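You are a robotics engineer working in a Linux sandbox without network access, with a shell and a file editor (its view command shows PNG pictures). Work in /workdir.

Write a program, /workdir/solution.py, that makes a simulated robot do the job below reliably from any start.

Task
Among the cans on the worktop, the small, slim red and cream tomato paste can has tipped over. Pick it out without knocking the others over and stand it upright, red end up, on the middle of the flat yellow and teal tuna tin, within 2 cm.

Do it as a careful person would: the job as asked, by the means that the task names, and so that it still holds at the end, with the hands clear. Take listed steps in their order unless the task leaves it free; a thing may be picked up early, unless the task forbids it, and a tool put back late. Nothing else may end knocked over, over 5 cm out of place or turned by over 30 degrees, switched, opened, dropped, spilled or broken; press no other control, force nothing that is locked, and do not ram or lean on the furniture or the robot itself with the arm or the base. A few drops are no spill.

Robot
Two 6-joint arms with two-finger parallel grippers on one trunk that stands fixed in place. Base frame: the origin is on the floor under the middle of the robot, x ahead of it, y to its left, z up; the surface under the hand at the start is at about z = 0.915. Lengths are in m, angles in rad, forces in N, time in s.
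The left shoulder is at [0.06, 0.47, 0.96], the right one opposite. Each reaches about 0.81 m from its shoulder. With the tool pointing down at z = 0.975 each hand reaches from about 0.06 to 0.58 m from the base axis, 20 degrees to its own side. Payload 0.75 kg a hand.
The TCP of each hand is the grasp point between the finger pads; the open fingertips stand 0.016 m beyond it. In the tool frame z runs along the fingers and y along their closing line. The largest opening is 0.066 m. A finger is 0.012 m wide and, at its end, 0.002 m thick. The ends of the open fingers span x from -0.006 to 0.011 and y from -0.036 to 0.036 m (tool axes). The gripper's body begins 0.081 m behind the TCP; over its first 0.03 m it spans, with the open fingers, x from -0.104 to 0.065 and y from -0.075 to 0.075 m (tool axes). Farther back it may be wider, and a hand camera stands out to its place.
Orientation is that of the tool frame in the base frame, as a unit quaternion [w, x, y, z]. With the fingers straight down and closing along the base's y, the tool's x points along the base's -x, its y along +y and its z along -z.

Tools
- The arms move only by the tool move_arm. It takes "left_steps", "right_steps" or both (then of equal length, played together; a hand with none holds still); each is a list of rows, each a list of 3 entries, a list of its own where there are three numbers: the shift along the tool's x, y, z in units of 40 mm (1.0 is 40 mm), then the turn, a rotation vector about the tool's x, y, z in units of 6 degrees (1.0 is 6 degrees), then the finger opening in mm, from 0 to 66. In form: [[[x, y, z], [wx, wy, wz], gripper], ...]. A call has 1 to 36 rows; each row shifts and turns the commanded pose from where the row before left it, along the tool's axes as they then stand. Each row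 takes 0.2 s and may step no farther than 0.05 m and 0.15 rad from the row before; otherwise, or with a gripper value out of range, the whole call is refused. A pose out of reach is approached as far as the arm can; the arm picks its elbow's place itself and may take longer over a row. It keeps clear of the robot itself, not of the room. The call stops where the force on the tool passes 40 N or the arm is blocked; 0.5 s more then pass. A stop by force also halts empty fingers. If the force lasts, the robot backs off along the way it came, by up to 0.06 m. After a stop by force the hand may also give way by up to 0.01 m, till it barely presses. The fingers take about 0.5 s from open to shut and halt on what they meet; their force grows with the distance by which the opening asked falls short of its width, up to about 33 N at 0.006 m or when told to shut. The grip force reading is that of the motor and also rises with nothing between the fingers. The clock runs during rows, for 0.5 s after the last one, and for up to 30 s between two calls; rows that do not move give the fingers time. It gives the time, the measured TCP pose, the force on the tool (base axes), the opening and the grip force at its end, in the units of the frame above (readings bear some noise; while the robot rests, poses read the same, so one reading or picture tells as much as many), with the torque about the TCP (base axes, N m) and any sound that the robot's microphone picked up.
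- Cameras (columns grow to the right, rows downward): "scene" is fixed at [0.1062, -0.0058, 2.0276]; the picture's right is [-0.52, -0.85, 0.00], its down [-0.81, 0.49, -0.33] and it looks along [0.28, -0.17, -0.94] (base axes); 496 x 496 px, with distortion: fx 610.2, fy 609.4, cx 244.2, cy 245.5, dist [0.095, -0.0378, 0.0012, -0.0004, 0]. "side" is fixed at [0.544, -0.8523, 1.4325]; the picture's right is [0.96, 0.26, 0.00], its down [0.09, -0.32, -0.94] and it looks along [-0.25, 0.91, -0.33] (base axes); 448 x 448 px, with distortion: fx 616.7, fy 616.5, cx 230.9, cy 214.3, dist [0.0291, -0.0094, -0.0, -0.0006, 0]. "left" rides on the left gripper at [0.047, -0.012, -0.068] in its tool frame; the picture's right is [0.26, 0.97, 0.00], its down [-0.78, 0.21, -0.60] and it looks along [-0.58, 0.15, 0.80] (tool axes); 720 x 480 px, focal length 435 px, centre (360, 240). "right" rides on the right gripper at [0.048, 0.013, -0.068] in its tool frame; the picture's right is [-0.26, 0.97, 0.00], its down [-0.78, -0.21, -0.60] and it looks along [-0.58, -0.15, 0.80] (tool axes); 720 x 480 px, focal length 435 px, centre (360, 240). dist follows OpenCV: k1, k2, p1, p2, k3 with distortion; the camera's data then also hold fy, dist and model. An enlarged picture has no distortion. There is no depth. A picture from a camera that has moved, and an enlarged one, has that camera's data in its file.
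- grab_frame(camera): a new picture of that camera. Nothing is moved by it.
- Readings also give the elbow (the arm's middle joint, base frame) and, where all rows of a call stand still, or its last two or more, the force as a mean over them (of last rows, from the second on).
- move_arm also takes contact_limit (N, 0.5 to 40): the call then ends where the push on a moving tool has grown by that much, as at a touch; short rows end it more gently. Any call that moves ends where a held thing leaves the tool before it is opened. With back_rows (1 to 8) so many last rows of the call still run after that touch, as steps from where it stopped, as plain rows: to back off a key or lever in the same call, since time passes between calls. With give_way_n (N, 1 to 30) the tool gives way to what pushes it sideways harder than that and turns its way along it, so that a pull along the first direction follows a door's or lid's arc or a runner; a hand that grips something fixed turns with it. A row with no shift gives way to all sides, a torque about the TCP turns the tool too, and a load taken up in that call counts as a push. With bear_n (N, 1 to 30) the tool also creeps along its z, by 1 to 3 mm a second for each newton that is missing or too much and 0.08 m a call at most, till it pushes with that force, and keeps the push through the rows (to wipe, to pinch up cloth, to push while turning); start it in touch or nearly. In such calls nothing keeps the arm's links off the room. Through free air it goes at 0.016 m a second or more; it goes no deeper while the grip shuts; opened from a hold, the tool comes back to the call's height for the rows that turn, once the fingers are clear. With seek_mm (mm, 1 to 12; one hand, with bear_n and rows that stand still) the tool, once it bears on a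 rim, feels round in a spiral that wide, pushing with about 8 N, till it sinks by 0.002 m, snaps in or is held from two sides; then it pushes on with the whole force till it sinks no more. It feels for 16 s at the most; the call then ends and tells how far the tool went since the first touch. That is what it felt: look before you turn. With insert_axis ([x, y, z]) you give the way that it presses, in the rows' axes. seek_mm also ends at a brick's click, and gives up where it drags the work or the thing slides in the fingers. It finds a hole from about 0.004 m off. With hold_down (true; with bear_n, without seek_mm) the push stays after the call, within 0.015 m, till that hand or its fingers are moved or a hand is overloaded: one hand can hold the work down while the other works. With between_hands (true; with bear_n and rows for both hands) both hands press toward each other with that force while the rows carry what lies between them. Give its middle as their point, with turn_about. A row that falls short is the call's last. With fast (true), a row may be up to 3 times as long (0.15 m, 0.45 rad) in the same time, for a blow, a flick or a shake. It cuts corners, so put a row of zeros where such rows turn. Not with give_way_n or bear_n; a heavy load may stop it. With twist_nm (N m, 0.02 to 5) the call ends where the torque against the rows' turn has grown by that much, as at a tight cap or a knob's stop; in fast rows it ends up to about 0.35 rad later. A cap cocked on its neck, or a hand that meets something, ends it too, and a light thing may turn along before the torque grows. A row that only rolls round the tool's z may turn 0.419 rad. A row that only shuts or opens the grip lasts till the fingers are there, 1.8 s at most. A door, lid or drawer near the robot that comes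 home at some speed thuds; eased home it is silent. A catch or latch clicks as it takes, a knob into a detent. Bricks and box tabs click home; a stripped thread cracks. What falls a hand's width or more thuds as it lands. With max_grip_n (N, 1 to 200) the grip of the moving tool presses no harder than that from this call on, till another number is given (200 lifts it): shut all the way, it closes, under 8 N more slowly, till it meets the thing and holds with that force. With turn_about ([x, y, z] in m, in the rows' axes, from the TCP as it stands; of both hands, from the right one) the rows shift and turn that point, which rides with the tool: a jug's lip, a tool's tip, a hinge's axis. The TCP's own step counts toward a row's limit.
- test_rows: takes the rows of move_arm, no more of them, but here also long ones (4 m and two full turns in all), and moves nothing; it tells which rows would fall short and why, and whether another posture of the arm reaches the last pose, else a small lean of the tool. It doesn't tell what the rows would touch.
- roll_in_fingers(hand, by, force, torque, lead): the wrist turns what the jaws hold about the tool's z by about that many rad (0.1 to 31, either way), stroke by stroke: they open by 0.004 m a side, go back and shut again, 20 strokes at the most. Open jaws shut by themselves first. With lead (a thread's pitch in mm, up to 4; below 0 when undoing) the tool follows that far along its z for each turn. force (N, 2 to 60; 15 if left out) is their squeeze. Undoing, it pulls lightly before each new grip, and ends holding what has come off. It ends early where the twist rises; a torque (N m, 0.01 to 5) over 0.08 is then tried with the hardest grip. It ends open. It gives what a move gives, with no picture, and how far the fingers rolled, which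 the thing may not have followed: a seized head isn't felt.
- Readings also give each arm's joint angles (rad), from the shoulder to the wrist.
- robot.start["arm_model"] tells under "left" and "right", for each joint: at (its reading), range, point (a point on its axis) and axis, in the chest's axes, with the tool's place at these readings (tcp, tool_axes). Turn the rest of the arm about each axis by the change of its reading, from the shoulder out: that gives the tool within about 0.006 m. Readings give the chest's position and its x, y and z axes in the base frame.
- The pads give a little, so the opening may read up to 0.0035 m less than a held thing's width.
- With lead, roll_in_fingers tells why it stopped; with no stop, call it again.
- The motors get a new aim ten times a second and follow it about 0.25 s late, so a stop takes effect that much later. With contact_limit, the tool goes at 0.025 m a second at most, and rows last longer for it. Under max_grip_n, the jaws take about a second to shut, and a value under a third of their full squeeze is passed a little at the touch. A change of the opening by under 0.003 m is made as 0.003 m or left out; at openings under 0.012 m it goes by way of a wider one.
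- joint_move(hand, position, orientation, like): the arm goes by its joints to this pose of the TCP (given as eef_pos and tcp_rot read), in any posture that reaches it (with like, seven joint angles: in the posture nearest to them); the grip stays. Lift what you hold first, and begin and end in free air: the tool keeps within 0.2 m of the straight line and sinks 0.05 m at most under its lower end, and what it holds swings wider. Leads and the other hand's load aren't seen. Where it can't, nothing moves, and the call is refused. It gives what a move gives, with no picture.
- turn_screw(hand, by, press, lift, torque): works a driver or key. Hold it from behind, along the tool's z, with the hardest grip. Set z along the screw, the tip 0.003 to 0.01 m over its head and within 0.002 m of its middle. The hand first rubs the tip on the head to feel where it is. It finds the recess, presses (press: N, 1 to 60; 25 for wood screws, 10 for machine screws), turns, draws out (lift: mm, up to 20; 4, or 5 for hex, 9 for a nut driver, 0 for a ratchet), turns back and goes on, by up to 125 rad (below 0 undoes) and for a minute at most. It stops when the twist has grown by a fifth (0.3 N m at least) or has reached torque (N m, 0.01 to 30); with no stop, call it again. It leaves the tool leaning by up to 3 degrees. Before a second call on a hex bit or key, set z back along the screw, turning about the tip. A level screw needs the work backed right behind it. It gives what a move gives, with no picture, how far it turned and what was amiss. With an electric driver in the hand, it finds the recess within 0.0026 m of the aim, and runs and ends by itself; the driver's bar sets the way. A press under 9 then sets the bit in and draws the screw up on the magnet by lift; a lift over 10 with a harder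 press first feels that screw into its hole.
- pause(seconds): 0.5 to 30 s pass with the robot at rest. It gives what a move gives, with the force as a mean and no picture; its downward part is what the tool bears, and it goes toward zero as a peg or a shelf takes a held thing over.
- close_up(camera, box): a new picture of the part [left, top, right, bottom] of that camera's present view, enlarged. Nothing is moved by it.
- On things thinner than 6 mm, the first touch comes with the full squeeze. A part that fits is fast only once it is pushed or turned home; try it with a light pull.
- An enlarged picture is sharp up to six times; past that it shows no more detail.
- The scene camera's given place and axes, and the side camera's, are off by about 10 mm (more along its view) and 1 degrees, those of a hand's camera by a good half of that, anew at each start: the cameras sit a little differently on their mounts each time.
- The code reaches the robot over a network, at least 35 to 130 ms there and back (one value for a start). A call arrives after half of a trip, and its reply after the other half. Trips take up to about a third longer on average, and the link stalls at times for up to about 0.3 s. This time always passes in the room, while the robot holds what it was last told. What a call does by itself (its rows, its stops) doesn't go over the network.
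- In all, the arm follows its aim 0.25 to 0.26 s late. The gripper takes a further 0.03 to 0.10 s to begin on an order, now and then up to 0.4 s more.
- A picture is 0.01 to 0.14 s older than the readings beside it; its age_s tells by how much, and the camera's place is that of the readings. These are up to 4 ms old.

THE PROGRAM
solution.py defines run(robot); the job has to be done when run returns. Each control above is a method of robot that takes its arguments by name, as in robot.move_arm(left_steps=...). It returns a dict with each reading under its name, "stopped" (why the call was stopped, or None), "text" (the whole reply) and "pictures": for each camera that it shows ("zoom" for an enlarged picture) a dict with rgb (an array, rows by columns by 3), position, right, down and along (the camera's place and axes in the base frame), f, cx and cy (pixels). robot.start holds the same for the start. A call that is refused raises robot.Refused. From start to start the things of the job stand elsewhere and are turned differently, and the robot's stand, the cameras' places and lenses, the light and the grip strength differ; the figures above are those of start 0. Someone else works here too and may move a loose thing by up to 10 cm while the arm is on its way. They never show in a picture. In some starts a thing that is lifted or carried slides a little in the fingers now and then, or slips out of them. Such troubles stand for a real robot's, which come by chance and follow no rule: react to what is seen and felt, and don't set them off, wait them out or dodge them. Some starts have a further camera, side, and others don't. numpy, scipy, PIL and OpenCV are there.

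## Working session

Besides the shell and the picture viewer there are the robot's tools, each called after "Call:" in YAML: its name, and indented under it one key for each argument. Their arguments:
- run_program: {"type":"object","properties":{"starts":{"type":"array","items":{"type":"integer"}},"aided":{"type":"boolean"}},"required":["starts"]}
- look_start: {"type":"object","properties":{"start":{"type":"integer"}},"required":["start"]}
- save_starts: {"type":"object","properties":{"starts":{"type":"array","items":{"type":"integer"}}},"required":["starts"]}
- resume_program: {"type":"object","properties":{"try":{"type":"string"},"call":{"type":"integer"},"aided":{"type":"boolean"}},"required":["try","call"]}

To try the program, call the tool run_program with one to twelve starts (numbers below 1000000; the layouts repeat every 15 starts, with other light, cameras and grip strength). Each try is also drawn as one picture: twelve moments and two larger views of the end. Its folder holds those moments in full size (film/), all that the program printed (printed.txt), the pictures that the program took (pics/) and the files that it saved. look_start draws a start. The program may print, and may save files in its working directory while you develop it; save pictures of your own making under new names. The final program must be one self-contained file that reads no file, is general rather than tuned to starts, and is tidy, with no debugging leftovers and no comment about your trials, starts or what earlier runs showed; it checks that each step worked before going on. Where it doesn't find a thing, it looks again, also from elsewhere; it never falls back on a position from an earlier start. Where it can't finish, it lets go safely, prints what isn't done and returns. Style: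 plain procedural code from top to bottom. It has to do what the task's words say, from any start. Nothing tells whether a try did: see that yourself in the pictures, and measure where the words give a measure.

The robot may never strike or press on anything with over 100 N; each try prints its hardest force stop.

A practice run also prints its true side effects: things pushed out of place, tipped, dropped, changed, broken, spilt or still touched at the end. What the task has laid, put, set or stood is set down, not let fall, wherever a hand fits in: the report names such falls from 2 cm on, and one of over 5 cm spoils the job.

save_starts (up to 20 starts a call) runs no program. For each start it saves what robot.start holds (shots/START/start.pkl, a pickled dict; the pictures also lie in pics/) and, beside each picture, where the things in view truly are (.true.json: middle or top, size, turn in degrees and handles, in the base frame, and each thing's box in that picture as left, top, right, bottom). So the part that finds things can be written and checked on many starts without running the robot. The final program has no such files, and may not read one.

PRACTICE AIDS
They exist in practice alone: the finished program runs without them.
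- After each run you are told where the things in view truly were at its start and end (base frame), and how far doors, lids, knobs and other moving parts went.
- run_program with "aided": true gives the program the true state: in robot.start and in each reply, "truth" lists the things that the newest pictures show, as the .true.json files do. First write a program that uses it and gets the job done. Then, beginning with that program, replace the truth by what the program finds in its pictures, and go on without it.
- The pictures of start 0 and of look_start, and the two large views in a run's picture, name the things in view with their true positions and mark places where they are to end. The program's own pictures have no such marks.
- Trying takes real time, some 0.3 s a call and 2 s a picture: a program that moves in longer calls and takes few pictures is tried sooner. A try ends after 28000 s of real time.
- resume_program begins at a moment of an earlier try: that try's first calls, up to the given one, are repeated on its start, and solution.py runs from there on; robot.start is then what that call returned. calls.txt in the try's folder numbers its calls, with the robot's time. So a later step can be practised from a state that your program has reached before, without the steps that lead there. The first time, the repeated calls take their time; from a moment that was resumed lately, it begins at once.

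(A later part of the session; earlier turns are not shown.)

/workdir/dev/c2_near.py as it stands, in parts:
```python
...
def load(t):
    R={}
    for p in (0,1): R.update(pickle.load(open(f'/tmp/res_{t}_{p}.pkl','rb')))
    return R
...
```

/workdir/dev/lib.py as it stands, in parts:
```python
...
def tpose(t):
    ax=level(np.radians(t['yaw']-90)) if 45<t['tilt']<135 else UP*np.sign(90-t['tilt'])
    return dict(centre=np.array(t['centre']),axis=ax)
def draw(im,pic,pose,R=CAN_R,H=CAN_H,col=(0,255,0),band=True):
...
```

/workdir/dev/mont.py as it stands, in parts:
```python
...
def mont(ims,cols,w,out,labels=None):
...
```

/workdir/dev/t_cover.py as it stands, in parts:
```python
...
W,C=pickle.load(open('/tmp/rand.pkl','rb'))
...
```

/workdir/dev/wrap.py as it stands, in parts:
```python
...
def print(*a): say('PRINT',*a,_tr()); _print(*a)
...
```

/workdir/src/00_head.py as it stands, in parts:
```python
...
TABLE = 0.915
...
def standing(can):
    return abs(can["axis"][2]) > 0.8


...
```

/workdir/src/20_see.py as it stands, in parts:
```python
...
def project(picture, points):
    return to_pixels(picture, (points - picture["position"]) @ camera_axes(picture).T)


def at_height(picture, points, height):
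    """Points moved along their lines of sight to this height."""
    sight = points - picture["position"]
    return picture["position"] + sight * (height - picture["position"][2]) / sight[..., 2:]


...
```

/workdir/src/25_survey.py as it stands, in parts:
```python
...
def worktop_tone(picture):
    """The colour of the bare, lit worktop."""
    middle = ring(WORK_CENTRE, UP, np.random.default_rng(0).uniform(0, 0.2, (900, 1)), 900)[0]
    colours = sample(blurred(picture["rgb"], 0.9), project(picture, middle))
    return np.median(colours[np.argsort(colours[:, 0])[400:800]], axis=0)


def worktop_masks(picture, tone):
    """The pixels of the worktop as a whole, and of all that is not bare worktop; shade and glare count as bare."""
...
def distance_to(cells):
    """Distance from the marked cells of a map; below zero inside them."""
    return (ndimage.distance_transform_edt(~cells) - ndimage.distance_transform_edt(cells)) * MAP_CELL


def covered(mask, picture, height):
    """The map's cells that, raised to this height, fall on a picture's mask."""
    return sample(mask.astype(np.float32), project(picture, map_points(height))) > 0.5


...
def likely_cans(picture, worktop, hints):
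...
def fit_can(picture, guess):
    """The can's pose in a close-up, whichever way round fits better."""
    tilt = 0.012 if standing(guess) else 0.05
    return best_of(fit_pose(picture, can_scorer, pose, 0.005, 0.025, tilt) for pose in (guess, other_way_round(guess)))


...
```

```bash
cd /workdir && cat dev/lib.py dev/data.py dev/wrap.py dev/rolls.py dev/unwrap.py dev/t_cand.py dev/t_fit.py dev/two.sh; ls shots | tr '\n' ' '; ls shots/0 shots/0/pics
```

```text
import sys,time,glob; sys.path.insert(0,'/workdir/dev')
for f in sorted(glob.glob('/workdir/src/*.py')): exec(compile(open(f).read(),f,'exec'))
from data import *; from mont import mont
np.set_printoptions(precision=4,suppress=True,linewidth=200)
def tpose(t):
    ax=level(np.radians(t['yaw']-90)) if 45<t['tilt']<135 else UP*np.sign(90-t['tilt'])
    return dict(centre=np.array(t['centre']),axis=ax)
def draw(im,pic,pose,R=CAN_R,H=CAN_H,col=(0,255,0),band=True):
    run=np.linspace(-1,1,40); c=pose['centre'][None]; a=pose['axis'][None]
    rise=(pic['position']-pose['centre'])@pose['axis']/(H/2)
    cv=[(R,H/2,run),(R,-H/2,run),(R,run*H/2,1),(R,run*H/2,-1)]+([(R,h,run) for h in RED_BAND] if band else [])
    if abs(rise)>1: cv+=[(R,np.sign(rise)*H/2,run+2)]+[(R*b,np.sign(rise)*H/2,2*run+1) for b in LID_BEADS]
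    for q in cv:
        uv=skin(pic,c,a,*[np.array(x,float) for x in np.broadcast_arrays(*q)])[0]
        cv2.polylines(im,[np.round(np.clip(uv,-5000,5000)*16).astype(np.int32)],False,col,1,cv2.LINE_AA,4)
    return im
def bgr(pic): return pic['rgb'][:,:,::-1].copy()
import pickle,glob,json,numpy as np,cv2
def logs(pat='runs/00[78]_start*'):
    out=[]
    for d in sorted(glob.glob('/workdir/'+pat)):
        try: L=pickle.load(open(d+'/log.pkl','rb'))
        except FileNotFoundError: continue
        for e in L: e['start']=int(d.split('start')[-1]); e['run']=d; out.append(e)
    return out
def fake_zoom(pic,P,half):
    d=np.array(P)-pic['position']; z=d@pic['along']; n=496
    u=pic['cx']+pic['f']*d@pic['right']/z; v=pic['cy']+pic['f']*d@pic['down']/z
    w=min(pic['f']*half/z,n/2); u=np.clip(u,w,n-w); v=np.clip(v,w,n-w); k=n/2/w
    new=dict(pic); new['f']=pic['f']*k; new['cx']=(pic['cx']-(u-w))*k; new['cy']=(pic['cy']-(v-w))*k
    K=np.array([[pic['f'],0,pic['cx']-.5],[0,pic['fy'],pic['cy']-.5],[0,0,1]]); K2=np.array([[new['f'],0,new['cx']-.5],[0,new['f'],new['cy']-.5],[0,0,1]])
    m=cv2.initUndistortRectifyMap(K,pic['dist'],None,K2,(n,n),cv2.CV_32FC1); new['rgb']=cv2.remap(pic['rgb'],m[0],m[1],cv2.INTER_CUBIC,borderMode=cv2.BORDER_REPLICATE)
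    for k in('dist','fy','model'): new.pop(k)
    return new
def shots(rng=range(40)):
    out=[]
    for i in rng:
        s=pickle.load(open(f'/workdir/shots/{i}/start.pkl','rb'))
        T=json.load(open(glob.glob(f'/workdir/shots/{i}/pics/*scene.true.json')[0]))
        T=[v for v in T.values() if isinstance(v,list) and v and isinstance(v[0],dict)][0]
        out.append(dict(tag='0survey',start=i,s=s,pic=fake_zoom(s['pictures']['scene'],[0.42,-0.03,0.94],0.40),truth={t['name']:t for t in T}))
    return out


# ======== dev logging
import pickle as _pk, time as _tm
np.set_printoptions(precision=4,suppress=True,linewidth=200)
_MV=[]; _LOG=[]; _OUT=[]; _T={}; _now=[0.0]
def say(*a): _OUT.append('%6.1f '%_now[0]+' '.join(str(x) for x in a))
class _Proxy:
    def __init__(s,r): s.r=r; s.start=r.start; s.Refused=r.Refused; _T.update({t['name']:t for t in r.start.get('truth',[])})
    def __getattr__(s,n):
        def call(**k):
            r=getattr(s.r,n)(**k)
            if 'time' in r: _now[0]=r['time']
            if n=='move_arm':
                h='left' if 'left_steps' in k else 'right'; _MV.append((np.array(r[h+'_eef_pos']),np.array(r[h+'_contact_force']),np.array(r[h+'_joint angles']),len(k[h+'_steps'])))
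            _T.update({t['name']:t for t in r.get('truth',None) or []})
            if r.get('stopped'): say('STOP',r['stopped'])
            for p in (r.get('pictures') or {}).values(): _LOG.append(dict(tag=k.get('camera'),pic=p,truth={n:_T.get(n) for n in('tomato paste can','tuna can')},fits=[],t=_now[0]))
            return r
        return call
def _tr():
    c=_T.get('tomato paste can'); return '' if not c else f"TRUE {c['centre']} tilt {c['tilt']} tin {_T['tuna can']['centre']}"
def _spy(name,show):
    f=globals()[name]
    def g(*a,**k):
        t0=_tm.process_time(); r=f(*a,**k); show(r,_tm.process_time()-t0,*a,**k); return r
    globals()[name]=g
def _fit(kind):
    def show(r,dt,pic,guess,*a,**k):
        if r is None:
            _LOG[-1]['fits'].append(dict(kind=kind,pose=None,guess=guess,args=a,cam={n:v for n,v in pic.items() if n!='rgb'})); return say(f"#{len(_LOG)-1}",kind,'NONE')
        _LOG[-1]['fits'].append(dict(kind=kind,pose=r,guess=guess,args=a,cam={n:v for n,v in pic.items() if n!='rgb'}))
        say(f"#{len(_LOG)-1}",kind,'%.2f'%r['score'],r['centre'],r['axis'].round(2),'d',((r['centre']-guess['centre'])*1000).round().astype(int))
    return show
for _n,_k in (('fit_can','can'),('fit_tin','tin'),('fit_can_near','near')): _spy(_n,_fit(_k))
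_spy('fit_can_held',_fit('inhand'))
def _move(m,dt,world):
    P=forward(m['hand'],m['across'])[0]; ang=lambda v: int(round(np.degrees(np.arctan2(v[1],v[0])))) if abs(v[2])<0.5 else 'v%.0f'%np.degrees(np.arccos(-v[2]))
    say(f"MOVE {m['hand']} al {m['grasp']['along']} dp {m['grasp']['deep']} end {m['grasp']['end']} lean {np.degrees(m['grasp']['lean']):.0f} from {ang(m['grasp']['toward'])} to {ang(forward(m['hand'],m['across'][-1])[1][0][:,2]*[1,1,0]+1e-9)} goal {m['goal']['centre']} lift {P[1]-P[0]} {dt:.1f}s")
_spy('choose_move',_move)
def _sv(w,dt,*a): say('SURVEY',w['can']['centre'],w['can']['axis'].round(2),'tin',w['tin'],'off',off_centre(w),_tr()); _LOG[-1]['world']={k:(v.astype(np.float16) if k.startswith('to_') else v) for k,v in w.items()}
_spy('survey',_sv)
_spy('see_held',lambda r,dt,robot,state,h: say('held slid %.0f'%(r*1000),(state[h]['held']['centre']*1000).round(),'%.0f'%np.degrees(np.arctan2(-state[h]['held']['axis'][2],-state[h]['held']['axis'][0])),'w',state[h]['width']))
_z=[0]
_lt=lower_to_touch
def lower_to_touch(robot,state,h,depth):
    p=state[h]['place']; n=len(_MV); s=state[h]['sense'].copy(); r=_lt(robot,state,h,depth)
    say('lower',r,((state[h]['place']-p)*1000).round(1),'z',[int(round((m[0][2]-p[2])*1000)) for m in _MV[n-3:]],'fz',[int(round(m[1][2])) for m in _MV[n-1:]],'sense',s.astype(int),state[h]['sense'].astype(int)); return r
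_print=print
def print(*a): say('PRINT',*a,_tr()); _print(*a)
_run=run
def run(robot):
    try: _run(_Proxy(robot))
    finally: _pk.dump(_LOG,open('log.pkl','wb')); open('out.txt','w').write('\n'.join(_OUT)+'\n')


# ======== dev: lay the can down at ever new rolls and headings
ATTEMPTS=18
_rs=np.random.default_rng()
def off_centre(w): return np.inf
def survey(robot,state):
    ov=from_above(robot); e=_LOG[-1]; c=_T['tomato paste can']; tn=_T['tuna can']
    tone=worktop_tone(ov); top,things=worktop_masks(ov,tone)
    ax=level(np.radians(c['yaw']-90)) if 45<c['tilt']<135 else UP*np.sign(90-c['tilt'])
    if 'sh' not in state:
        can,tin=find_can_and_tin(robot,'scene',robot.start['pictures']['scene'],ov,distance_to(covered(top,ov,TABLE))<0.02)
        can,tin=at_rest(ov,can,tin,UP); state['sh']=(can['centre']-c['centre'])*[1,1,0]; state['tin_at']=tin
    can=dict(centre=np.array(c['centre'])+state['sh'],axis=ax,on_tin=False); tin=state['tin_at']; state['can_at']=can['centre']
    z=zoom(robot,'scene',robot.start['pictures']['scene'],can['centre'],0.09)
    if not standing(can):
        pts=lambda s: can['centre']+s*np.outer(np.linspace(0.005,0.038,12),ax)[:,None]+np.outer(np.linspace(-0.025,0.025,15),np.cross(UP,ax))+0.015*UP
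        rm=red_map(z); ax=can['axis']=ax*(1 if sample(rm,project(z,pts(1))).mean()>sample(rm,project(z,pts(-1))).mean() else -1)
    e['case']=dict(can=can,zoom=z,whole=robot.start['pictures']['scene'],tin=tin)
    if 'side' in robot.start['pictures']: e['case']['side']=zoom(robot,'side',robot.start['pictures']['side'],np.array(c['centre']),0.09)
    say('SURVEY',can['centre'],ax.round(2))
    return dict(worktop_maps(ov,top,things,can,tin),can=can,tin=tin,tone=tone,rgb=ov['rgb'],failed=state['failed'])
def choose_move(w):
    def grasps(can,_):
        if standing(can): return handy_grasps(can,False)
        g=[dict(hand=h,toward=downward(can,r),end=e,lean=np.radians(l),along=0.008,deep=-0.003) for r in (-22,) for h in HANDS for e in (1,-1) for l in (0,15,30,-15)]
        return [g[i] for i in _rs.permutation(len(g))]+handy_grasps(can,False)
    known={}; spots=free_spots(w,CAN_H/2+0.012); w['failed'].clear()
    for _ in range(300):
        g=dict(centre=spots[_rs.integers(len(spots))]+UP*CAN_R,axis=level(_rs.uniform(0,7)),on_tin=False)
        m=plan_move(w,w['can'],g,(grasps,0.012,(0.028,0.045,0.065)),known)
        if m and (m['grasp']['deep']<0 or _>150 or 'grasp' in w['can'] or standing(w['can'])): return m
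    raise Retry('dev none')
exec(open('/workdir/dev/lib.py').read())
import pickle
def cases(pat='026_*'):
    for d in sorted(glob.glob('/workdir/runs/'+pat)):
        L=pickle.load(open(d+'/log.pkl','rb')); last=None
        for i,e in enumerate(L):
            if 'case' in e:
                c=e['case']
                if last is not None and np.linalg.norm(c['can']['centre']-last)<0.002: continue
                last=c['can']['centre']; yield d[-2:],i,e
H=np.arange(0.0425,-0.04251,-0.0005); A=np.arange(-55,56)
S=[]
for n,i,e in cases():
    if n=='46': continue
    z=e['case']['zoom']
    def sc(p,s):
        ed=edge_map(p,s); return lambda c,a: outline_score(p,ed,c,a,CAN_R,CAN_H)
    p=fit_pose(z,sc,e['case']['can'],0.002,0.006,0.02)
    if p['score']<0.7: continue
    f=z['position']-p['centre']; f=unit(f-(f@p['axis'])*p['axis']); s=np.cross(p['axis'],f); a=np.radians(A)
    P=p['centre']+H[:,None,None]*p['axis']+0.0265*(np.cos(a)[:,None]*f+np.sin(a)[:,None]*s)
    uv=project(z,P); S.append((sample(z['rgb'].astype(np.float32),uv),sample(red_map(z),uv)))
print(len(S))
T=np.zeros((len(H),360,4)); W=np.zeros(360); w=np.cos(np.radians(A*1.5))**2
def feat(g): g=np.log(g+20); return blurred(g,1)-blurred(g,5)
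def add(k,sh): T[:,(A+sh)%360]+=np.dstack(S[k])*w[None,:,None]; W[(A+sh)%360]+=w
add(0,0); left=list(range(1,len(S))); F=[feat(s[0][...,1]) for s in S]
while left:
    M=T[...,1]/(W+1e-6); M[:,W<0.05]=M[:,W>=0.05].mean(axis=1,keepdims=True); M=feat(np.tile(M,(1,3)))[:,360:720]; best=(-1,)
    for k in left:
        f=F[k]-F[k].mean(axis=1,keepdims=True)
        for sh in range(360):
            ok=W[(A+sh)%360]>0.2
            if ok.sum()<55: continue
            m=M[:,(A+sh)%360][:,ok]; m=m-m.mean(axis=1,keepdims=True); g=f[:,ok]; c=(m*g).sum()/np.sqrt((m*m).sum()*(g*g).sum())
            best=max(best,(c,k,sh))
    add(*best[1:]); left.remove(best[1]); print('%.2f'%best[0],best[2],end='; ')
T/=W[None,:,None]+1e-6; np.save('dev/label.npy',T)
im=np.vstack([T[...,2::-1],np.repeat(T[...,3:]*255,3,2)]).astype(np.uint8); im=cv2.resize(im,None,fx=4,fy=3,interpolation=cv2.INTER_CUBIC)
for a in range(0,360,20): cv2.putText(im,str(a),(a*4,12),0,0.4,(255,0,0)); cv2.line(im,(a*4,14),(a*4,22),(255,0,0))
for h in range(-40,41,10): y=int((42.5-h)*6); cv2.putText(im,str(h),(0,y+4),0,0.4,(255,0,0))
cv2.imwrite('pics/m.png',im)
exec(open('/workdir/dev/lib.py').read())
E=[e for e in logs() if e['tag'][1:]=='survey' and e['tag'][0]!='0'] if sys.argv[1]=='a' else shots(range(0,40))
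ims=[]
for e in E:
    pic=e['pic']; t0=time.time(); top,th=worktop_masks(pic); im=bgr(pic)
    tins=likely_tins(pic,top,th); cans=likely_cans(pic,top,th)
    tt=tpose(e['truth']['tuna can']); tc=tpose(e['truth']['tomato paste can'])
    d=lambda p,t: np.linalg.norm((at_height(pic,p['centre'],t['centre'][2])-t['centre'])[:2])
    f=lambda P,t: ' '.join(('*%.2f'%p['score']+('' if p['axis']@t['axis']>0.9 else '!') if d(p,t)<0.04 else '%.2f'%p['score']) for p in P[:4])
    print(e['start'],e['tag'][0],'tin',f(tins,tt),'| can',f(cans,tc),'%.1fs'%(time.time()-t0),'ON' if tc['centre'][2]>0.98 else '')
exec(open('/workdir/dev/lib.py').read())
L=logs(); ims=[];lab=[]
kind=sys.argv[1]
for e in L:
    if e['tag'][1:]!=kind: continue
    t0=time.time(); pic=e['pic']
    if kind=='zcan': g=tpose(e['truth']['tomato paste can']); f=fit_pose(pic,can_scorer,g,0.018,0.02,0.05); im=draw(bgr(pic),pic,f)
    if kind=='ztin': g=tpose(e['truth']['tuna can']); f=fit_pose(pic,tin_scorer,g,0.018,0.02,0.02); im=draw(bgr(pic),pic,f,TIN_R,TIN_H,band=False)
    print(e['start'],e['tag'],'%.2f'%f['score'],f['centre']-g['centre'],at_height(pic,f['centre'],g['centre'][2])-g['centre'],f['axis'],'%.1fs'%(time.time()-t0))
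    u,v=project(pic,f['centre']).clip(150,345).astype(int); ims.append(im[v-150:v+150,u-150:u+150]); lab.append(f"{e['start']} {e['tag']} {f['score']:.2f}")
mont(ims,8,250,'pics/m.png',lab)
#!/bin/bash
export OMP_NUM_THREADS=1 OPENBLAS_NUM_THREADS=1; cd /workdir; timeout ${T:-550} python3 $1 0 ${@:2} > /tmp/p0.txt 2>&1 & sleep ${W:-0}; timeout ${T:-550} python3 $1 1 ${@:2} > /tmp/p1.txt 2>&1; wait; cat /tmp/p0.txt /tmp/p1.txt
0 1 10 11 12 13 14 15 16 17 18 19 2 20 21 22 23 24 25 26 27 28 29 3 30 31 32 33 34 35 36 37 38 39 4 5 6 7 8 9 shots/0:
pics
start.pkl

shots/0/pics:
000_left.json
000_left.png
000_left.true.json
000_right.json
000_right.png
000_right.true.json
000_scene.json
000_scene.png
000_scene.true.json
000_side.json
000_side.png
000_side.true.json
```

```bash
cd /workdir && cat > dev/mk_ov.py <<'EOF'
exec(open('/workdir/dev/lib.py').read())
import pickle,os
os.makedirs('/tmp/ov',exist_ok=True); os.makedirs('/tmp/zm',exist_ok=True)
n=m=0
for d in sorted(glob.glob('/workdir/runs/0[12]*_start*')):
    if not os.path.exists(d+'/log.pkl') or d.split('/')[-1][:3]<'012': continue
    L=pickle.load(open(d+'/log.pkl','rb')); last=None; name=d.split('/')[-1]
    for i,e in enumerate(L):
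        if e['tag']!='scene': continue
        p=e['pic']; T=e.get('truth') or {}
        c=T.get('tomato paste can'); tn=T.get('tuna can')
        if 'case' in e:
            cc=e['case']['can']
            if name[:3]=='025' or (last is not None and np.linalg.norm(cc['centre']-last)<0.002): continue
            last=cc['centre']; pickle.dump(dict(pic=p,can=cc,tin=e['case']['tin'],src='case',zoom=e['case']['zoom']),open(f'/tmp/ov/{name}_{i:03d}.pkl','wb')); n+=1; continue
        nxt=L[i+1] if i+1<len(L) else None
        if p['f']<900 and nxt and any(f['kind']=='can' for f in nxt['fits']):
            # an overview of a survey
            j=i+1; Z=[]; W=None
            while j<len(L) and L[j]['tag']=='scene' and L[j]['pic']['f']>900 and L[j]['fits']:
                Z.append(dict(pic=L[j]['pic'],fits=[{k:v for k,v in f.items() if k in('kind','pose','guess')} for f in L[j]['fits']],idx=j)); W=L[j].get('world',W); j+=1
            pickle.dump(dict(pic=p,truth=T,zooms=Z,world=W and {k:W[k] for k in('can','tin')},src='survey'),open(f'/tmp/ov/{name}_{i:03d}.pkl','wb')); n+=1
print(n)
EOF
python3 dev/mk_ov.py; ls /tmp/ov | cut -c1-3 | uniq -c; du -sh /tmp/ov
```

```text
335
     19 012
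      6 013
     47 015
     25 016
     35 017
     33 019
     11 020
     21 021
     13 022
     25 023
     51 024
     49 026
1.3G	/tmp/ov
```

```bash
cd /workdir && df -h /tmp | tail -1; free -m | head -2; cat > dev/t_ov.py <<'EOF'
exec(open('/workdir/dev/lib.py').read())
import pickle,os
part=int(sys.argv[1]); pat=sys.argv[2]; out=[]
def target(e):
    if e['src']=='case': return e['can']
    w=e['world']; t=e['truth'].get('tomato paste can')
    if not w: return None
    if t and np.linalg.norm((w['can']['centre']-t['centre'])[:2])>0.04: return None
    if t and (45<t['tilt']<135)==standing(w['can']): return None
    return w['can']
files=[f for p in pat.split(',') for f in sorted(glob.glob('/tmp/ov/'+p+'*'))]
for f in files[part::2]:
    e=pickle.load(open(f,'rb')); t=target(e)
    if t is None: print(f[8:-4],'no target'); continue
    ov=e['pic']; t0=time.time(); tone=worktop_tone(ov); top,things=worktop_masks(ov,tone); wt=distance_to(covered(top,ov,TABLE))<0.02
    C=likely_cans(ov,wt,[]); C.sort(key=lambda c:-c['score'])
    def tag(c):
        d=np.linalg.norm((at_height(ov,c['centre'],t['centre'][2])-t['centre'])[:2])
        if d>0.045: return '%.2f'%c['score']+('' if standing(c) else 'L')
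        if standing(c)!=standing(t): return '[%.2f%s]'%(c['score'],'S' if standing(c) else 'L')
        return '*%.2f(%.0fmm,%.0f)'%(c['score'],d*1000,np.degrees(np.arccos(np.clip(c['axis']@t['axis'],-1,1))))
    print(f[8:-4],'S' if standing(t) else 'L',' '.join(tag(c) for c in C[:9]),'%.1fs'%(time.time()-t0))
EOF
dev/two.sh dev/t_ov.py 026 | sort
```

```text
/dev/vda        252G   13G   69G  16% /
               total        used        free      shared  buff/cache   available
Mem:            3984         373         549          13        3304        3610
026_start43_000 L *1.55(0mm,0) *1.11(36mm,180) [0.75S] [0.59S] 0.59 0.58 0.58 0.52 0.48 1.2s
026_start43_017 L *1.39(2mm,4) *1.13(40mm,176) [0.76S] [0.60S] 0.59 0.59 0.57 [0.54S] 0.52 1.2s
026_start43_027 L *1.31(4mm,5) *1.04(34mm,175) [0.77S] [0.64S] 0.59 0.58 0.57 0.52 0.50 1.1s
026_start43_042 L *1.08(3mm,7) *0.89(38mm,7) [0.77S] 0.59 0.58 0.58 [0.53S] 0.52 0.50 1.1s
026_start43_057 L *1.41(1mm,5) [0.79S] *0.69(36mm,175) 0.58 0.58 0.57 0.52 [0.49S] 0.49 1.2s
026_start43_072 L *1.25(2mm,0) 0.76L [0.67S] 0.59 0.58 0.58 [0.53S] [0.53S] 0.52 1.2s
026_start43_083 L *1.28(1mm,1) *0.75(40mm,179) [0.63S] 0.59 0.59 0.57 0.51 0.50 [0.50S] 1.2s
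026_start43_098 L *1.22(3mm,2) *0.92(40mm,178) [0.61S] 0.58 0.58 0.58 0.52 0.51 0.47 1.1s
026_start43_106 L *1.31(2mm,2) *0.92(36mm,178) [0.85S] 0.58 0.57 0.57 [0.54S] 0.52 0.50 1.2s
026_start43_121 L *1.28(2mm,3) [0.84S] *0.84(36mm,177) [0.63S] 0.59 0.59 0.58 0.51 0.49 1.2s
026_start43_136 L *1.33(2mm,2) *0.83(34mm,178) 0.59 0.59 0.58 0.52 0.49 0.48 [0.47S] 1.1s
026_start43_151 L *1.30(3mm,4) *0.89(35mm,176) 0.59 0.58 0.58 0.51 0.50 0.48 0.45 1.1s
026_start43_166 L *1.28(3mm,5) *1.11(37mm,175) 0.59 0.59 0.57 0.52 0.52 0.49 0.49 1.2s
026_start43_176 L *1.39(1mm,8) *1.19(37mm,173) [0.76S] 0.59 0.59 0.58 0.53 0.52 [0.51S] 1.2s
026_start43_187 L *1.44(4mm,5) *1.23(38mm,175) [0.80S] 0.59 0.58 0.57 [0.54S] 0.53 0.53 1.2s
026_start43_202 L *1.60(1mm,1) *1.29(37mm,179) [0.74S] 0.59 0.59 0.58 0.55 0.53 0.50 1.2s
026_start43_213 L *1.53(1mm,1) *1.08(37mm,179) [0.64S] 0.59 0.58 0.58 0.51 0.49 0.48 1.7s
026_start43_223 L *1.26(3mm,4) *0.96(35mm,176) [0.68S] 0.59 0.58 0.57 0.56 0.52 0.48 1.5s
026_start46_000 L *1.56(2mm,0) *1.14(35mm,180) [0.80S] 0.68 [0.62S] 0.59 0.59 0.56 [0.54S] 2.1s
026_start46_017 L *1.46(2mm,3) *1.08(40mm,177) [0.71S] 0.67 0.60 0.59 0.56 0.52 0.52 2.1s
026_start46_032 L *1.38(1mm,4) *0.89(36mm,176) 0.68 0.60 0.59 [0.57S] 0.55 0.53 0.52 2.0s
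026_start46_047 L *1.15(3mm,2) [0.76S] *0.76(36mm,178) 0.67 0.59 0.59 0.55 0.53 0.53 2.1s
026_start46_058 L *1.25(2mm,4) *0.82(35mm,176) [0.75S] 0.67 0.60 0.59 0.55 0.53 0.52 2.0s
026_start46_072 L *1.21(2mm,5) *0.92(35mm,170) [0.76S] 0.67 0.60 0.59 0.56 [0.54S] 0.53 1.9s
026_start46_082 L *1.38(2mm,3) *1.03(35mm,177) [0.71S] 0.68 [0.61S] 0.60 0.58 0.56 0.53 2.5s
026_start46_097 L *1.41(3mm,1) *1.09(36mm,179) 0.67 0.60 0.58 [0.58S] 0.57 0.52 0.52 2.5s
026_start46_112 L *1.59(1mm,2) *1.20(36mm,178) [0.74S] 0.68 0.60 0.58 0.56 0.53 0.53 2.4s
026_start46_127 L *1.41(5mm,6) *1.25(37mm,174) [0.78S] 0.68 0.60 0.59 [0.59S] 0.56 0.53 2.5s
026_start46_142 L *1.39(2mm,6) *1.14(37mm,171) 0.67 0.65 0.59 0.59 [0.58S] 0.56 0.52 2.6s
026_start46_172 L *1.54(1mm,5) *1.31(38mm,175) [0.77S] 0.67 0.60 0.59 0.56 0.53 0.52 2.5s
026_start46_187 L *1.29(5mm,6) *1.08(38mm,174) [0.75S] 0.68 0.60 0.59 [0.57S] 0.55 0.53 2.6s
026_start46_202 L *1.26(2mm,8) 0.84L 0.68 0.60 0.58 [0.57S] 0.56 0.53 0.53 2.4s
026_start46_213 L *1.12(3mm,7) *0.72(36mm,173) 0.67 [0.61S] 0.60 0.59 0.55 0.53 0.52 2.7s
026_start47_000 L *1.57(2mm,0) *1.11(38mm,180) [0.70S] 0.58 0.58 0.57 0.50 0.49 0.49 2.4s
026_start47_018 L *1.44(2mm,4) *0.98(35mm,176) 0.59 0.58 0.58 [0.57S] 0.51 0.50 0.49 2.9s
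026_start47_033 L *1.28(3mm,6) *0.84(39mm,174) 0.58 [0.58S] 0.57 0.57 0.51 0.49 0.48 2.5s
026_start47_048 L *1.27(10mm,3) 0.77L [0.76S] 0.59 0.58 0.57 [0.52S] 0.51 0.49 2.8s
026_start47_065 L *1.43(3mm,1) *0.90(38mm,179) [0.84S] 0.59 0.58 0.58 0.51 0.50 0.50 2.7s
026_start47_092 L *1.18(1mm,8) *0.78(35mm,8) [0.73S] [0.63S] 0.59 0.57 0.57 0.52 0.50 3.0s
026_start47_107 L *1.27(3mm,3) *0.88(33mm,3) [0.70S] [0.62S] 0.59 0.57 0.57 [0.55S] 0.51 2.5s
026_start47_128 L *1.12(5mm,6) *0.85(43mm,159) [0.68S] [0.59S] 0.59 0.58 0.58 0.51 [0.50S] 2.7s
026_start47_146 L *1.06(4mm,6) *0.98(38mm,174) [0.68S] 0.59 0.58 0.57 [0.56S] 0.51 [0.51S] 2.6s
026_start47_163 L *1.22(5mm,5) *0.83(33mm,175) [0.77S] 0.59 0.57 0.57 0.51 0.49 0.48 3.0s
026_start47_178 L *1.28(5mm,6) *0.96(33mm,171) [0.82S] 0.59 0.58 0.57 [0.53S] 0.51 0.49 2.7s
026_start47_193 L *1.38(7mm,7) *1.11(40mm,173) [0.77S] 0.59 0.57 0.57 [0.51S] 0.51 0.49 2.9s
026_start47_208 L *1.36(5mm,4) *1.11(32mm,176) [0.65S] 0.59 0.58 [0.58S] 0.57 0.50 0.49 2.8s
026_start47_223 L *1.44(4mm,5) *1.16(30mm,10) [0.77S] [0.67S] 0.58 0.57 0.57 0.50 0.50 2.8s
026_start47_238 L *1.69(1mm,1) *1.22(34mm,179) [0.91S] [0.71S] [0.60S] 0.59 0.58 0.57 0.50 3.1s
026_start47_253 L *1.44(6mm,3) *1.15(33mm,177) [0.74S] [0.61S] [0.60S] 0.59 0.58 0.58 0.51 2.9s
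```

```bash
cd /workdir && dev/two.sh dev/t_ov.py 01,020,021,022,023,024 | sort > /tmp/ov_all.txt; grep -c . /tmp/ov_all.txt; grep -c 'no target' /tmp/ov_all.txt; awk '$3 !~ /^\*/ && $2!="no"' /tmp/ov_all.txt | cut -c1-130; echo; awk '$3 ~ /^\*/' /tmp/ov_all.txt | awk '{print $2, substr($3,2,3)}' | sort | uniq -c | tr '\n' ';'
```

```text
286
53
012_start5_044 S 0.62 0.62 0.55 *0.54(2mm,0) 0.54 0.52 0.46 2.1s
012_start9_026 S 0.94L 0.91L *0.69(1mm,0) 0.60 0.58 0.57 0.57 0.55 0.54 2.4s
012_start9_040 S 0.94L 0.92L *0.84(2mm,0) 0.60 0.58 0.57 0.57 0.55 0.55 2.4s
015_start10_026 S 0.98L 0.90L *0.82(1mm,0) 0.66 0.58 0.57 0.56 0.55 0.55 2.3s
015_start10_048 S 0.97L *0.94(4mm,0) 0.90L 0.67 0.58 0.57 0.56 0.55 0.54 2.4s
015_start12_018 S 0.98L 0.91L *0.80(5mm,180) 0.67 0.64 0.61 0.55 0.54 0.53 2.2s
015_start12_042 S 1.00L 0.87L *0.73(2mm,0) 0.67 0.63 0.61 0.56 0.55 0.52 2.2s
015_start12_064 S 0.98L *0.95(13mm,180) 0.90L 0.67 0.63 0.61 0.55 0.55 0.51 2.2s
015_start12_071 S 0.98L *0.96(13mm,180) 0.91L 0.65 0.64 0.61 0.55 0.55 0.53 2.0s
015_start12_088 S 0.97L *0.93(13mm,180) 0.85L 0.71 0.63 0.61 0.55 0.54 0.52 2.2s
015_start12_104 S 0.99L *0.91(4mm,0) 0.90L 0.65 0.62 0.60 0.55 0.55 0.51 1.9s
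015_start12_126 S 0.99L 0.90L *0.90(12mm,180) 0.68 0.63 0.60 0.55 0.54 0.53 1.9s
015_start12_142 S 0.99L *0.92(11mm,180) 0.90L 0.68 0.63 0.61 0.55 0.55 0.52 2.0s
015_start12_150 S 0.98L *0.92(11mm,180) 0.88L 0.68 0.63 0.61 0.55 0.55 0.51 2.1s
015_start12_166 S 0.98L 0.92L *0.91(12mm,180) 0.67 0.63 0.60 0.54 0.54 0.51 2.0s
015_start12_182 S 0.99L 0.90L *0.89(3mm,0) 0.65 0.63 0.60 0.55 0.55 0.52 2.0s
015_start12_204 S 1.00L *0.92(0mm,0) 0.90L 0.68 0.63 0.60 0.55 0.54 0.51 2.0s
015_start6_018 S 0.72L *0.69(1mm,180) 0.62 0.62 0.62 0.59 0.58L 0.55 0.53 1.7s
015_start6_029 S 0.72L *0.69(1mm,180) 0.62 0.62 0.62 0.59L 0.59 0.55 0.53 1.7s
015_start6_040 S 0.73L *0.69(1mm,180) 0.62 0.62 0.61 0.59L 0.59 0.55 0.53 1.6s
015_start6_051 S 0.72L *0.69(1mm,180) 0.65L 0.63 0.62 0.61 0.59 0.55 0.53 1.7s
015_start6_062 S 0.72L *0.69(1mm,180) 0.63 0.62 0.61 0.59 0.58L 0.55 0.53 1.7s
016_start12_015 S 0.98L 0.91L *0.80(2mm,0) 0.67 0.64 0.60 0.55 0.54 0.53 1.9s
016_start12_040 S 1.00L 0.91L *0.79(2mm,0) 0.67 0.63 0.61 0.56 0.54 0.53 2.1s
016_start12_065 S 0.98L 0.88L *0.77(2mm,0) 0.68 0.64 0.61 0.55 0.55 0.50 2.1s
016_start12_090 S 0.99L 0.91L *0.73(1mm,0) 0.67 0.63 0.61 0.55 0.55 0.52 2.1s
016_start12_115 S 0.98L 0.88L *0.81(2mm,0) 0.66 0.64 0.60 0.55 0.54 0.52 2.3s
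016_start12_140 S 0.98L 0.87L *0.81(2mm,0) 0.67 0.64 0.61 0.55 0.55 0.52 1.9s
016_start12_162 S 0.99L 0.92L *0.92(1mm,0) 0.66 0.63 0.61 0.55 0.55 0.52 2.3s
016_start25_015 S 1.03L 0.96L *0.73(1mm,0) 0.64 0.63 0.58 0.58 0.56 0.53 2.5s
016_start25_040 S 1.03L 0.95L *0.71(4mm,0) 0.63 0.63 0.59 0.58 0.57 0.53 2.3s
016_start25_065 S 1.02L 0.95L *0.67(2mm,0) 0.64 0.62 0.58 0.58 0.57 0.53 2.7s
016_start25_090 S 1.03L 0.95L *0.68(1mm,0) 0.63 0.62 0.59 0.58 0.57 0.53 2.6s
016_start25_115 S 1.04L 0.95L *0.71(1mm,0) 0.63 0.63 0.59 0.58 0.57 0.52 2.5s
016_start25_140 S 1.02L 0.95L *0.67(2mm,0) 0.64 0.63 0.59 0.58 0.57 0.53 2.4s
016_start25_176 S 1.03L 0.95L *0.92(3mm,0) 0.64 0.63 0.59 0.58 0.57 0.53 2.6s
017_start19_015 S 1.03L 0.95L *0.88(1mm,0) 0.68 0.59 0.57 0.57 0.56 0.53 2.2s
017_start19_036 S 1.02L 0.95L *0.86(1mm,0) 0.68 0.58 0.58 0.57 0.56 0.53 2.6s
017_start19_050 S 1.03L *1.03(2mm,0) 0.96L 0.68 0.58 0.58 0.57 0.56 0.53 2.3s
017_start19_066 S 1.01L *1.01(1mm,0) 0.96L 0.67 0.58 0.57 0.56 0.56 0.53 2.2s
019_start17_050 S 0.59 0.58 0.58 0.58 0.55 0.53 0.50 1.4s
019_start17_107 S 0.59 0.58 0.58 *0.56(8mm,0) 0.55 0.50 0.49 1.6s
019_start30_044 S 0.93L *0.89(2mm,0) 0.83L 0.57 0.56 0.54 0.53 0.53 0.52 1.9s
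019_start30_078 S 0.94L *0.86(1mm,0) 0.82L 0.56 0.55 0.55 0.53 0.53 0.53 2.2s
019_start30_115 S 0.93L *0.87(2mm,0) 0.81L 0.56 0.54 0.54 0.54 0.53 0.53 2.0s
021_start17_019 S 0.58 0.58 0.58 0.58 0.55 *0.53(2mm,0) 0.53 1.4s
021_start17_047 S 0.59 0.58 0.58 0.55 *0.54(10mm,0) 0.51 0.50 1.7s
021_start20_019 S 0.78L *0.64(2mm,0) 0.58 0.57L 0.56 0.50 0.50 0.47 0.47 2.0s
021_start33_044 S 0.63 0.57 0.56 *0.54(8mm,0) 0.51 0.51 0.45 1.6s
021_start4_037 S 0.65 0.63 0.61 *0.61(2mm,0) 0.58 0.58 0.57 1.8s
021_start6_019 S 0.72L *0.66(2mm,0) 0.65L 0.62 0.62 0.61 0.59 0.55 0.53 2.0s
022_start4_020 S 0.64 *0.62(3mm,0) 0.61 0.59 0.58 0.56 0.52 2.0s
022_start9_023 S 1.02L *1.00(1mm,0) 0.99L 0.61 0.57 0.57 0.57 0.54 0.54 2.7s
022_start9_039 S 0.94L 0.91L *0.89(3mm,0) 0.61 0.58 0.57 0.57 0.55 0.55 2.7s
024_start44_046 S 0.65 0.63 *0.62(2mm,0) 0.59 0.56 0.55 0.53 1.7s
024_start44_069 S 0.62 *0.62(8mm,0) 0.59 0.58 0.55 0.53 0.45 1.8s
024_start45_031 S 0.61 0.60 0.59 0.59 *0.58(2mm,0) 0.55 0.51 1.9s
024_start45_096 S 0.60 0.60 0.60 0.58 *0.55(3mm,0) 0.54 0.52 1.9s
024_start45_119 S 0.62 0.60 0.60 0.58 0.55 *0.53(1mm,0) 0.51 1.7s

      4 L 1.0;     12 L 1.1;      4 L 1.2;      8 L 1.3;     27 L 1.4;     23 L 1.5;      7 L 1.6;      4 L 1.7;      5 S 0.6;      9 S 0.7;     15 S 0.8;     23 S 0.9;     15 S 1.0;     18 S 1.1;
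```

```bash
cd /workdir && cat > dev/t_zm.py <<'EOF'
exec(open('/workdir/dev/lib.py').read())
import pickle,os
part=int(sys.argv[1]); TAG=sys.argv[2]; pat=sys.argv[3]; out=[]; seen=set()
def target(e):
    if e['src']=='case': return e['can']
    w=e['world']; t=e['truth'].get('tomato paste can')
    if not w: return t and tpose(t)
    if t and (np.linalg.norm((w['can']['centre']-t['centre'])[:2])>0.04 or (45<t['tilt']<135)==standing(w['can'])): return tpose(t)
    return w['can']
files=[f for p in pat.split(',') for f in sorted(glob.glob('/tmp/ov/'+p+'*'))]
runs=sorted({f[8:-8] for f in files})[part::2]
for f in files:
    if f[8:-8] not in runs: continue
    e=pickle.load(open(f,'rb')); t=target(e)
    if t is None: continue
    ov=e['pic']; tone=worktop_tone(ov); top,things=worktop_masks(ov,tone); wt=distance_to(covered(top,ov,TABLE))<0.02
    Z=[e['zoom']] if e['src']=='case' else [z['pic'] for z in e['zooms']]
    for c in likely_cans(ov,wt,[]):
        dz=[np.linalg.norm(project(z,c['centre'])-248) for z in Z]; k=int(np.argmin(dz))
        if dz[k]>120: continue
        key=(f[8:-8],*np.round(c['centre']/0.02),standing(c),*np.round(t['centre']/0.05))
        if key in seen: continue
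        seen.add(key); p=fit_can(Z[k],c)
        d=np.linalg.norm((at_height(ov,p['centre'],t['centre'][2])-t['centre'])[:2])
        out.append(dict(f=f,k=k,guess=c,pose=p,t=t,d=d,sunk=c['centre'][2]-p['centre'][2]))
pickle.dump(out,open(f'/tmp/zm/{TAG}_{part}.pkl','wb'))
EOF
cat > dev/c_zm.py <<'EOF'
exec(open('/workdir/dev/lib.py').read())
import pickle
R=[r for f in sorted(glob.glob(f'/tmp/zm/{sys.argv[1]}_*.pkl')) for r in pickle.load(open(f,'rb'))]
for r in R:
    r['s']=r['pose']['score']-6*max(r['sunk']-0.02,0); p,t=r['pose'],r['t']
    same=standing(p)==standing(t); a=p['axis']@t['axis']
    r['cls']=('far' if r['d']>0.05 else 'good' if same and r['d']<0.02 and (a>0.95) else 'flip' if same and a<-0.95 else 'near')+('S' if standing(p) else 'L')+('' if r['d']>0.05 else '/'+('S' if standing(t) else 'L'))
for c in sorted({r['cls'] for r in R}):
    s=sorted([r for r in R if r['cls']==c],key=lambda r:r['s']); v=np.array([r['s'] for r in s])
    print(c,len(s),np.percentile(v,[0,5,25,50,75,95,100]).round(2))
    for r in (s[:8] if c[:4]=='good' else s[::-1][:8]): print('    ',r['f'][8:-4],r['k'],'%.2f raw %.2f d %.0f'%(r['s'],r['pose']['score'],r['d']*1000),'guess %.2f'%r['guess']['score'])
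EOF
T=1500 dev/two.sh dev/t_zm.py a 01,02; python3 dev/c_zm.py a
```

```text
Still running in the background as job /tmp/bash_jobs.1000/7242533fb870 (pid 7969).
```

```bash
cd /tmp/bash_jobs.1000/7242533fb870 && ls; cat rc 2>/dev/null; cat stdout stderr; ps aux | grep t_zm | head; ls -la /tmp/zm
```

```text
pid
rc
stderr
stdout
waiter
0
farL 29 [0.26 0.33 0.67 0.76 0.83 0.96 0.97]
     016_start25_040 1 0.97 raw 0.97 d 489 guess 0.95
     016_start25_162 1 0.96 raw 0.96 d 577 guess 0.96
     016_start25_015 1 0.96 raw 0.96 d 489 guess 0.96
     015_start10_026 1 0.86 raw 0.86 d 493 guess 0.90
     016_start12_015 1 0.85 raw 0.85 d 391 guess 0.98
     015_start12_018 1 0.84 raw 0.84 d 388 guess 0.98
     016_start12_162 2 0.84 raw 0.84 d 517 guess 0.99
     015_start12_104 2 0.83 raw 0.83 d 531 guess 0.99
farS 428 [0.13 0.34 0.51 0.59 0.63 0.71 0.85]
     024_start45_000 4 0.85 raw 0.85 d 157 guess 0.59
     015_start12_018 2 0.81 raw 0.81 d 172 guess 0.64
     016_start12_000 1 0.80 raw 0.80 d 88 guess 0.64
     015_start12_000 1 0.80 raw 0.80 d 88 guess 0.64
     024_start45_119 3 0.80 raw 0.80 d 136 guess 0.62
     016_start12_015 2 0.80 raw 0.80 d 168 guess 0.64
     015_start12_104 3 0.80 raw 0.80 d 304 guess 0.62
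     016_start12_162 3 0.80 raw 0.80 d 299 guess 0.63
flipL/L 2 [1.6  1.61 1.62 1.64 1.66 1.68 1.68]
     024_start43_132 3 1.68 raw 1.68 d 18 guess 1.09
     024_start43_132 0 1.60 raw 1.60 d 18 guess 0.87
flipS/S 12 [0.39 0.4  0.87 1.14 1.27 1.33 1.33]
     015_start12_064 0 1.33 raw 1.33 d 11 guess 0.95
     015_start12_166 0 1.32 raw 1.32 d 10 guess 0.91
     015_start11_039 0 1.28 raw 1.28 d 10 guess 0.93
     024_start44_069 1 1.27 raw 1.27 d 2 guess 0.62
     015_start12_018 0 1.18 raw 1.18 d 6 guess 0.80
     021_start4_037 0 1.14 raw 1.14 d 3 guess 0.61
     021_start6_019 0 1.13 raw 1.13 d 2 guess 0.66
     024_start44_046 0 0.93 raw 0.93 d 0 guess 0.62
goodL/L 238 [1.12 1.6  1.71 1.79 1.83 1.94 2.01]
     024_start43_011 1 1.12 raw 1.12 d 17 guess 0.89
     012_start9_000 1 1.18 raw 1.18 d 13 guess 1.00
     022_start9_000 0 1.20 raw 1.20 d 13 guess 1.00
     026_start47_223 0 1.28 raw 1.28 d 12 guess 1.16
     017_start19_000 0 1.49 raw 1.58 d 2 guess 1.49
     017_start19_000 0 1.49 raw 1.58 d 2 guess 1.05
     024_start42_017 0 1.58 raw 1.66 d 0 guess 0.78
     024_start42_017 0 1.58 raw 1.66 d 0 guess 1.32
goodS/S 105 [0.82 1.14 1.29 1.4  1.52 1.6  1.62]
     021_start20_019 0 0.82 raw 0.82 d 0 guess 0.64
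     024_start45_031 0 0.83 raw 0.83 d 0 guess 0.58
     022_start4_048 0 0.83 raw 0.83 d 0 guess 0.65
     021_start38_014 0 0.85 raw 0.85 d 0 guess 0.60
     021_start33_044 0 0.95 raw 0.95 d 1 guess 0.54
     015_start6_018 0 1.14 raw 1.14 d 0 guess 0.69
     024_start41_039 0 1.16 raw 1.16 d 1 guess 0.61
     016_start25_040 0 1.17 raw 1.17 d 0 guess 0.71
nearL/L 7 [0.84 0.84 0.92 1.03 1.05 1.07 1.08]
     024_start43_029 1 1.08 raw 1.08 d 23 guess 0.99
     019_start30_011 0 1.05 raw 1.05 d 32 guess 1.12
     019_start30_000 0 1.04 raw 1.04 d 44 guess 1.12
     026_start47_107 0 1.03 raw 1.03 d 31 guess 0.88
     015_start10_000 1 0.98 raw 1.09 d 29 guess 1.04
     026_start43_042 0 0.86 raw 0.86 d 30 guess 0.89
     026_start47_092 0 0.84 raw 0.84 d 32 guess 0.78
nearL/S 126 [-0.06  0.3   0.47  0.55  0.64  0.74  0.83]
     020_start26_043 0 0.83 raw 0.83 d 26 guess 0.71
     020_start26_043 0 0.81 raw 0.81 d 35 guess 0.68
     015_start11_039 1 0.75 raw 0.75 d 31 guess 0.52
     017_start28_026 0 0.75 raw 0.75 d 14 guess 0.64
     015_start7_035 0 0.75 raw 0.75 d 26 guess 0.52
     013_start0_031 0 0.74 raw 0.74 d 14 guess 0.67
     013_start0_031 0 0.74 raw 0.74 d 14 guess 0.69
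     013_start0_042 0 0.73 raw 0.73 d 14 guess 0.59
nearS/L 208 [0.31 0.47 0.63 0.7  0.77 0.87 0.97]
     017_start16_061 0 0.97 raw 0.99 d 14 guess 0.83
     017_start16_077 0 0.94 raw 0.94 d 14 guess 0.84
     022_start4_010 0 0.91 raw 0.91 d 18 guess 0.85
     017_start16_103 0 0.90 raw 0.90 d 18 guess 0.87
     026_start47_065 0 0.89 raw 0.89 d 16 guess 0.84
     022_start4_000 0 0.89 raw 0.89 d 17 guess 0.87
     015_start4_000 0 0.89 raw 0.89 d 17 guess 0.87
     021_start4_000 0 0.89 raw 0.89 d 17 guess 0.87
nearS/S 2 [0.83 0.86 0.97 1.1  1.23 1.34 1.37]
     015_start14_032 0 1.37 raw 1.37 d 30 guess 0.86
     022_start4_036 0 0.83 raw 0.83 d 26 guess 0.65
agent     8146  0.0  0.0   4320  2700 ?        S    14:50   0:00 grep t_zm
total 408
drwxr-xr-x 2 agent agent   4096 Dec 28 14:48 .
drwxrwxrwt 7 root  root    4096 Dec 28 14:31 ..
-rw-r--r-- 1 agent agent 199158 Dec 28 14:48 a_0.pkl
-rw-r--r-- 1 agent agent 208680 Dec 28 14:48 a_1.pkl
```

```bash
cd /workdir && cat > dev/v_zm.py <<'EOF'
exec(open('/workdir/dev/c_zm.py').read().split('for c in sorted')[0])
for c in ('goodS/S','farS','goodL/L','farL'):
    s=[r for r in R if r['cls']==c and r['s']>0.68]
    print(c,len(s),'sunk',np.percentile([r['sunk']*1000 for r in s],[0,5,25,50,75,95,100]).round())
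ims=[];lab=[]; seen=set()
pick=sorted([r for r in R if r['cls']=='farS'],key=lambda r:-r['s'])
P=[]
for r in pick:
    k=(int(r['f'][8:-8].split('start')[1])%15,*np.round(r['pose']['centre'][:2]/0.08))
    if k not in seen: seen.add(k); P.append(r)
P=P[:8]+sorted([r for r in R if r['cls']=='farL'],key=lambda r:-r['s'])[:5:3]+sorted([r for r in R if r['cls']=='goodS/S'],key=lambda r:r['s'])[:5]
for r in P:
    e=pickle.load(open(r['f'],'rb')); z=e['zoom'] if e['src']=='case' else e['zooms'][r['k']]['pic']
    ims.append(draw(bgr(z),z,r['pose'])); lab.append('%s %s %.2f s%.0f'%(r['f'][8:-4].replace('start',''),r['cls'][:4],r['s'],r['sunk']*1000))
mont(ims,5,330,'pics/m.png',lab)
EOF
python3 dev/v_zm.py a
```

```text
goodS/S 105 sunk [-73. -58. -44. -20. -10.  10.  17.]
farS 37 sunk [-94. -92. -60. -50. -35.  11.  20.]
goodL/L 238 sunk [-23. -18.  -8.  -4.   2.  19.  36.]
farL 20 sunk [-61. -56. -29.  -4.   7.  40.  51.]
```

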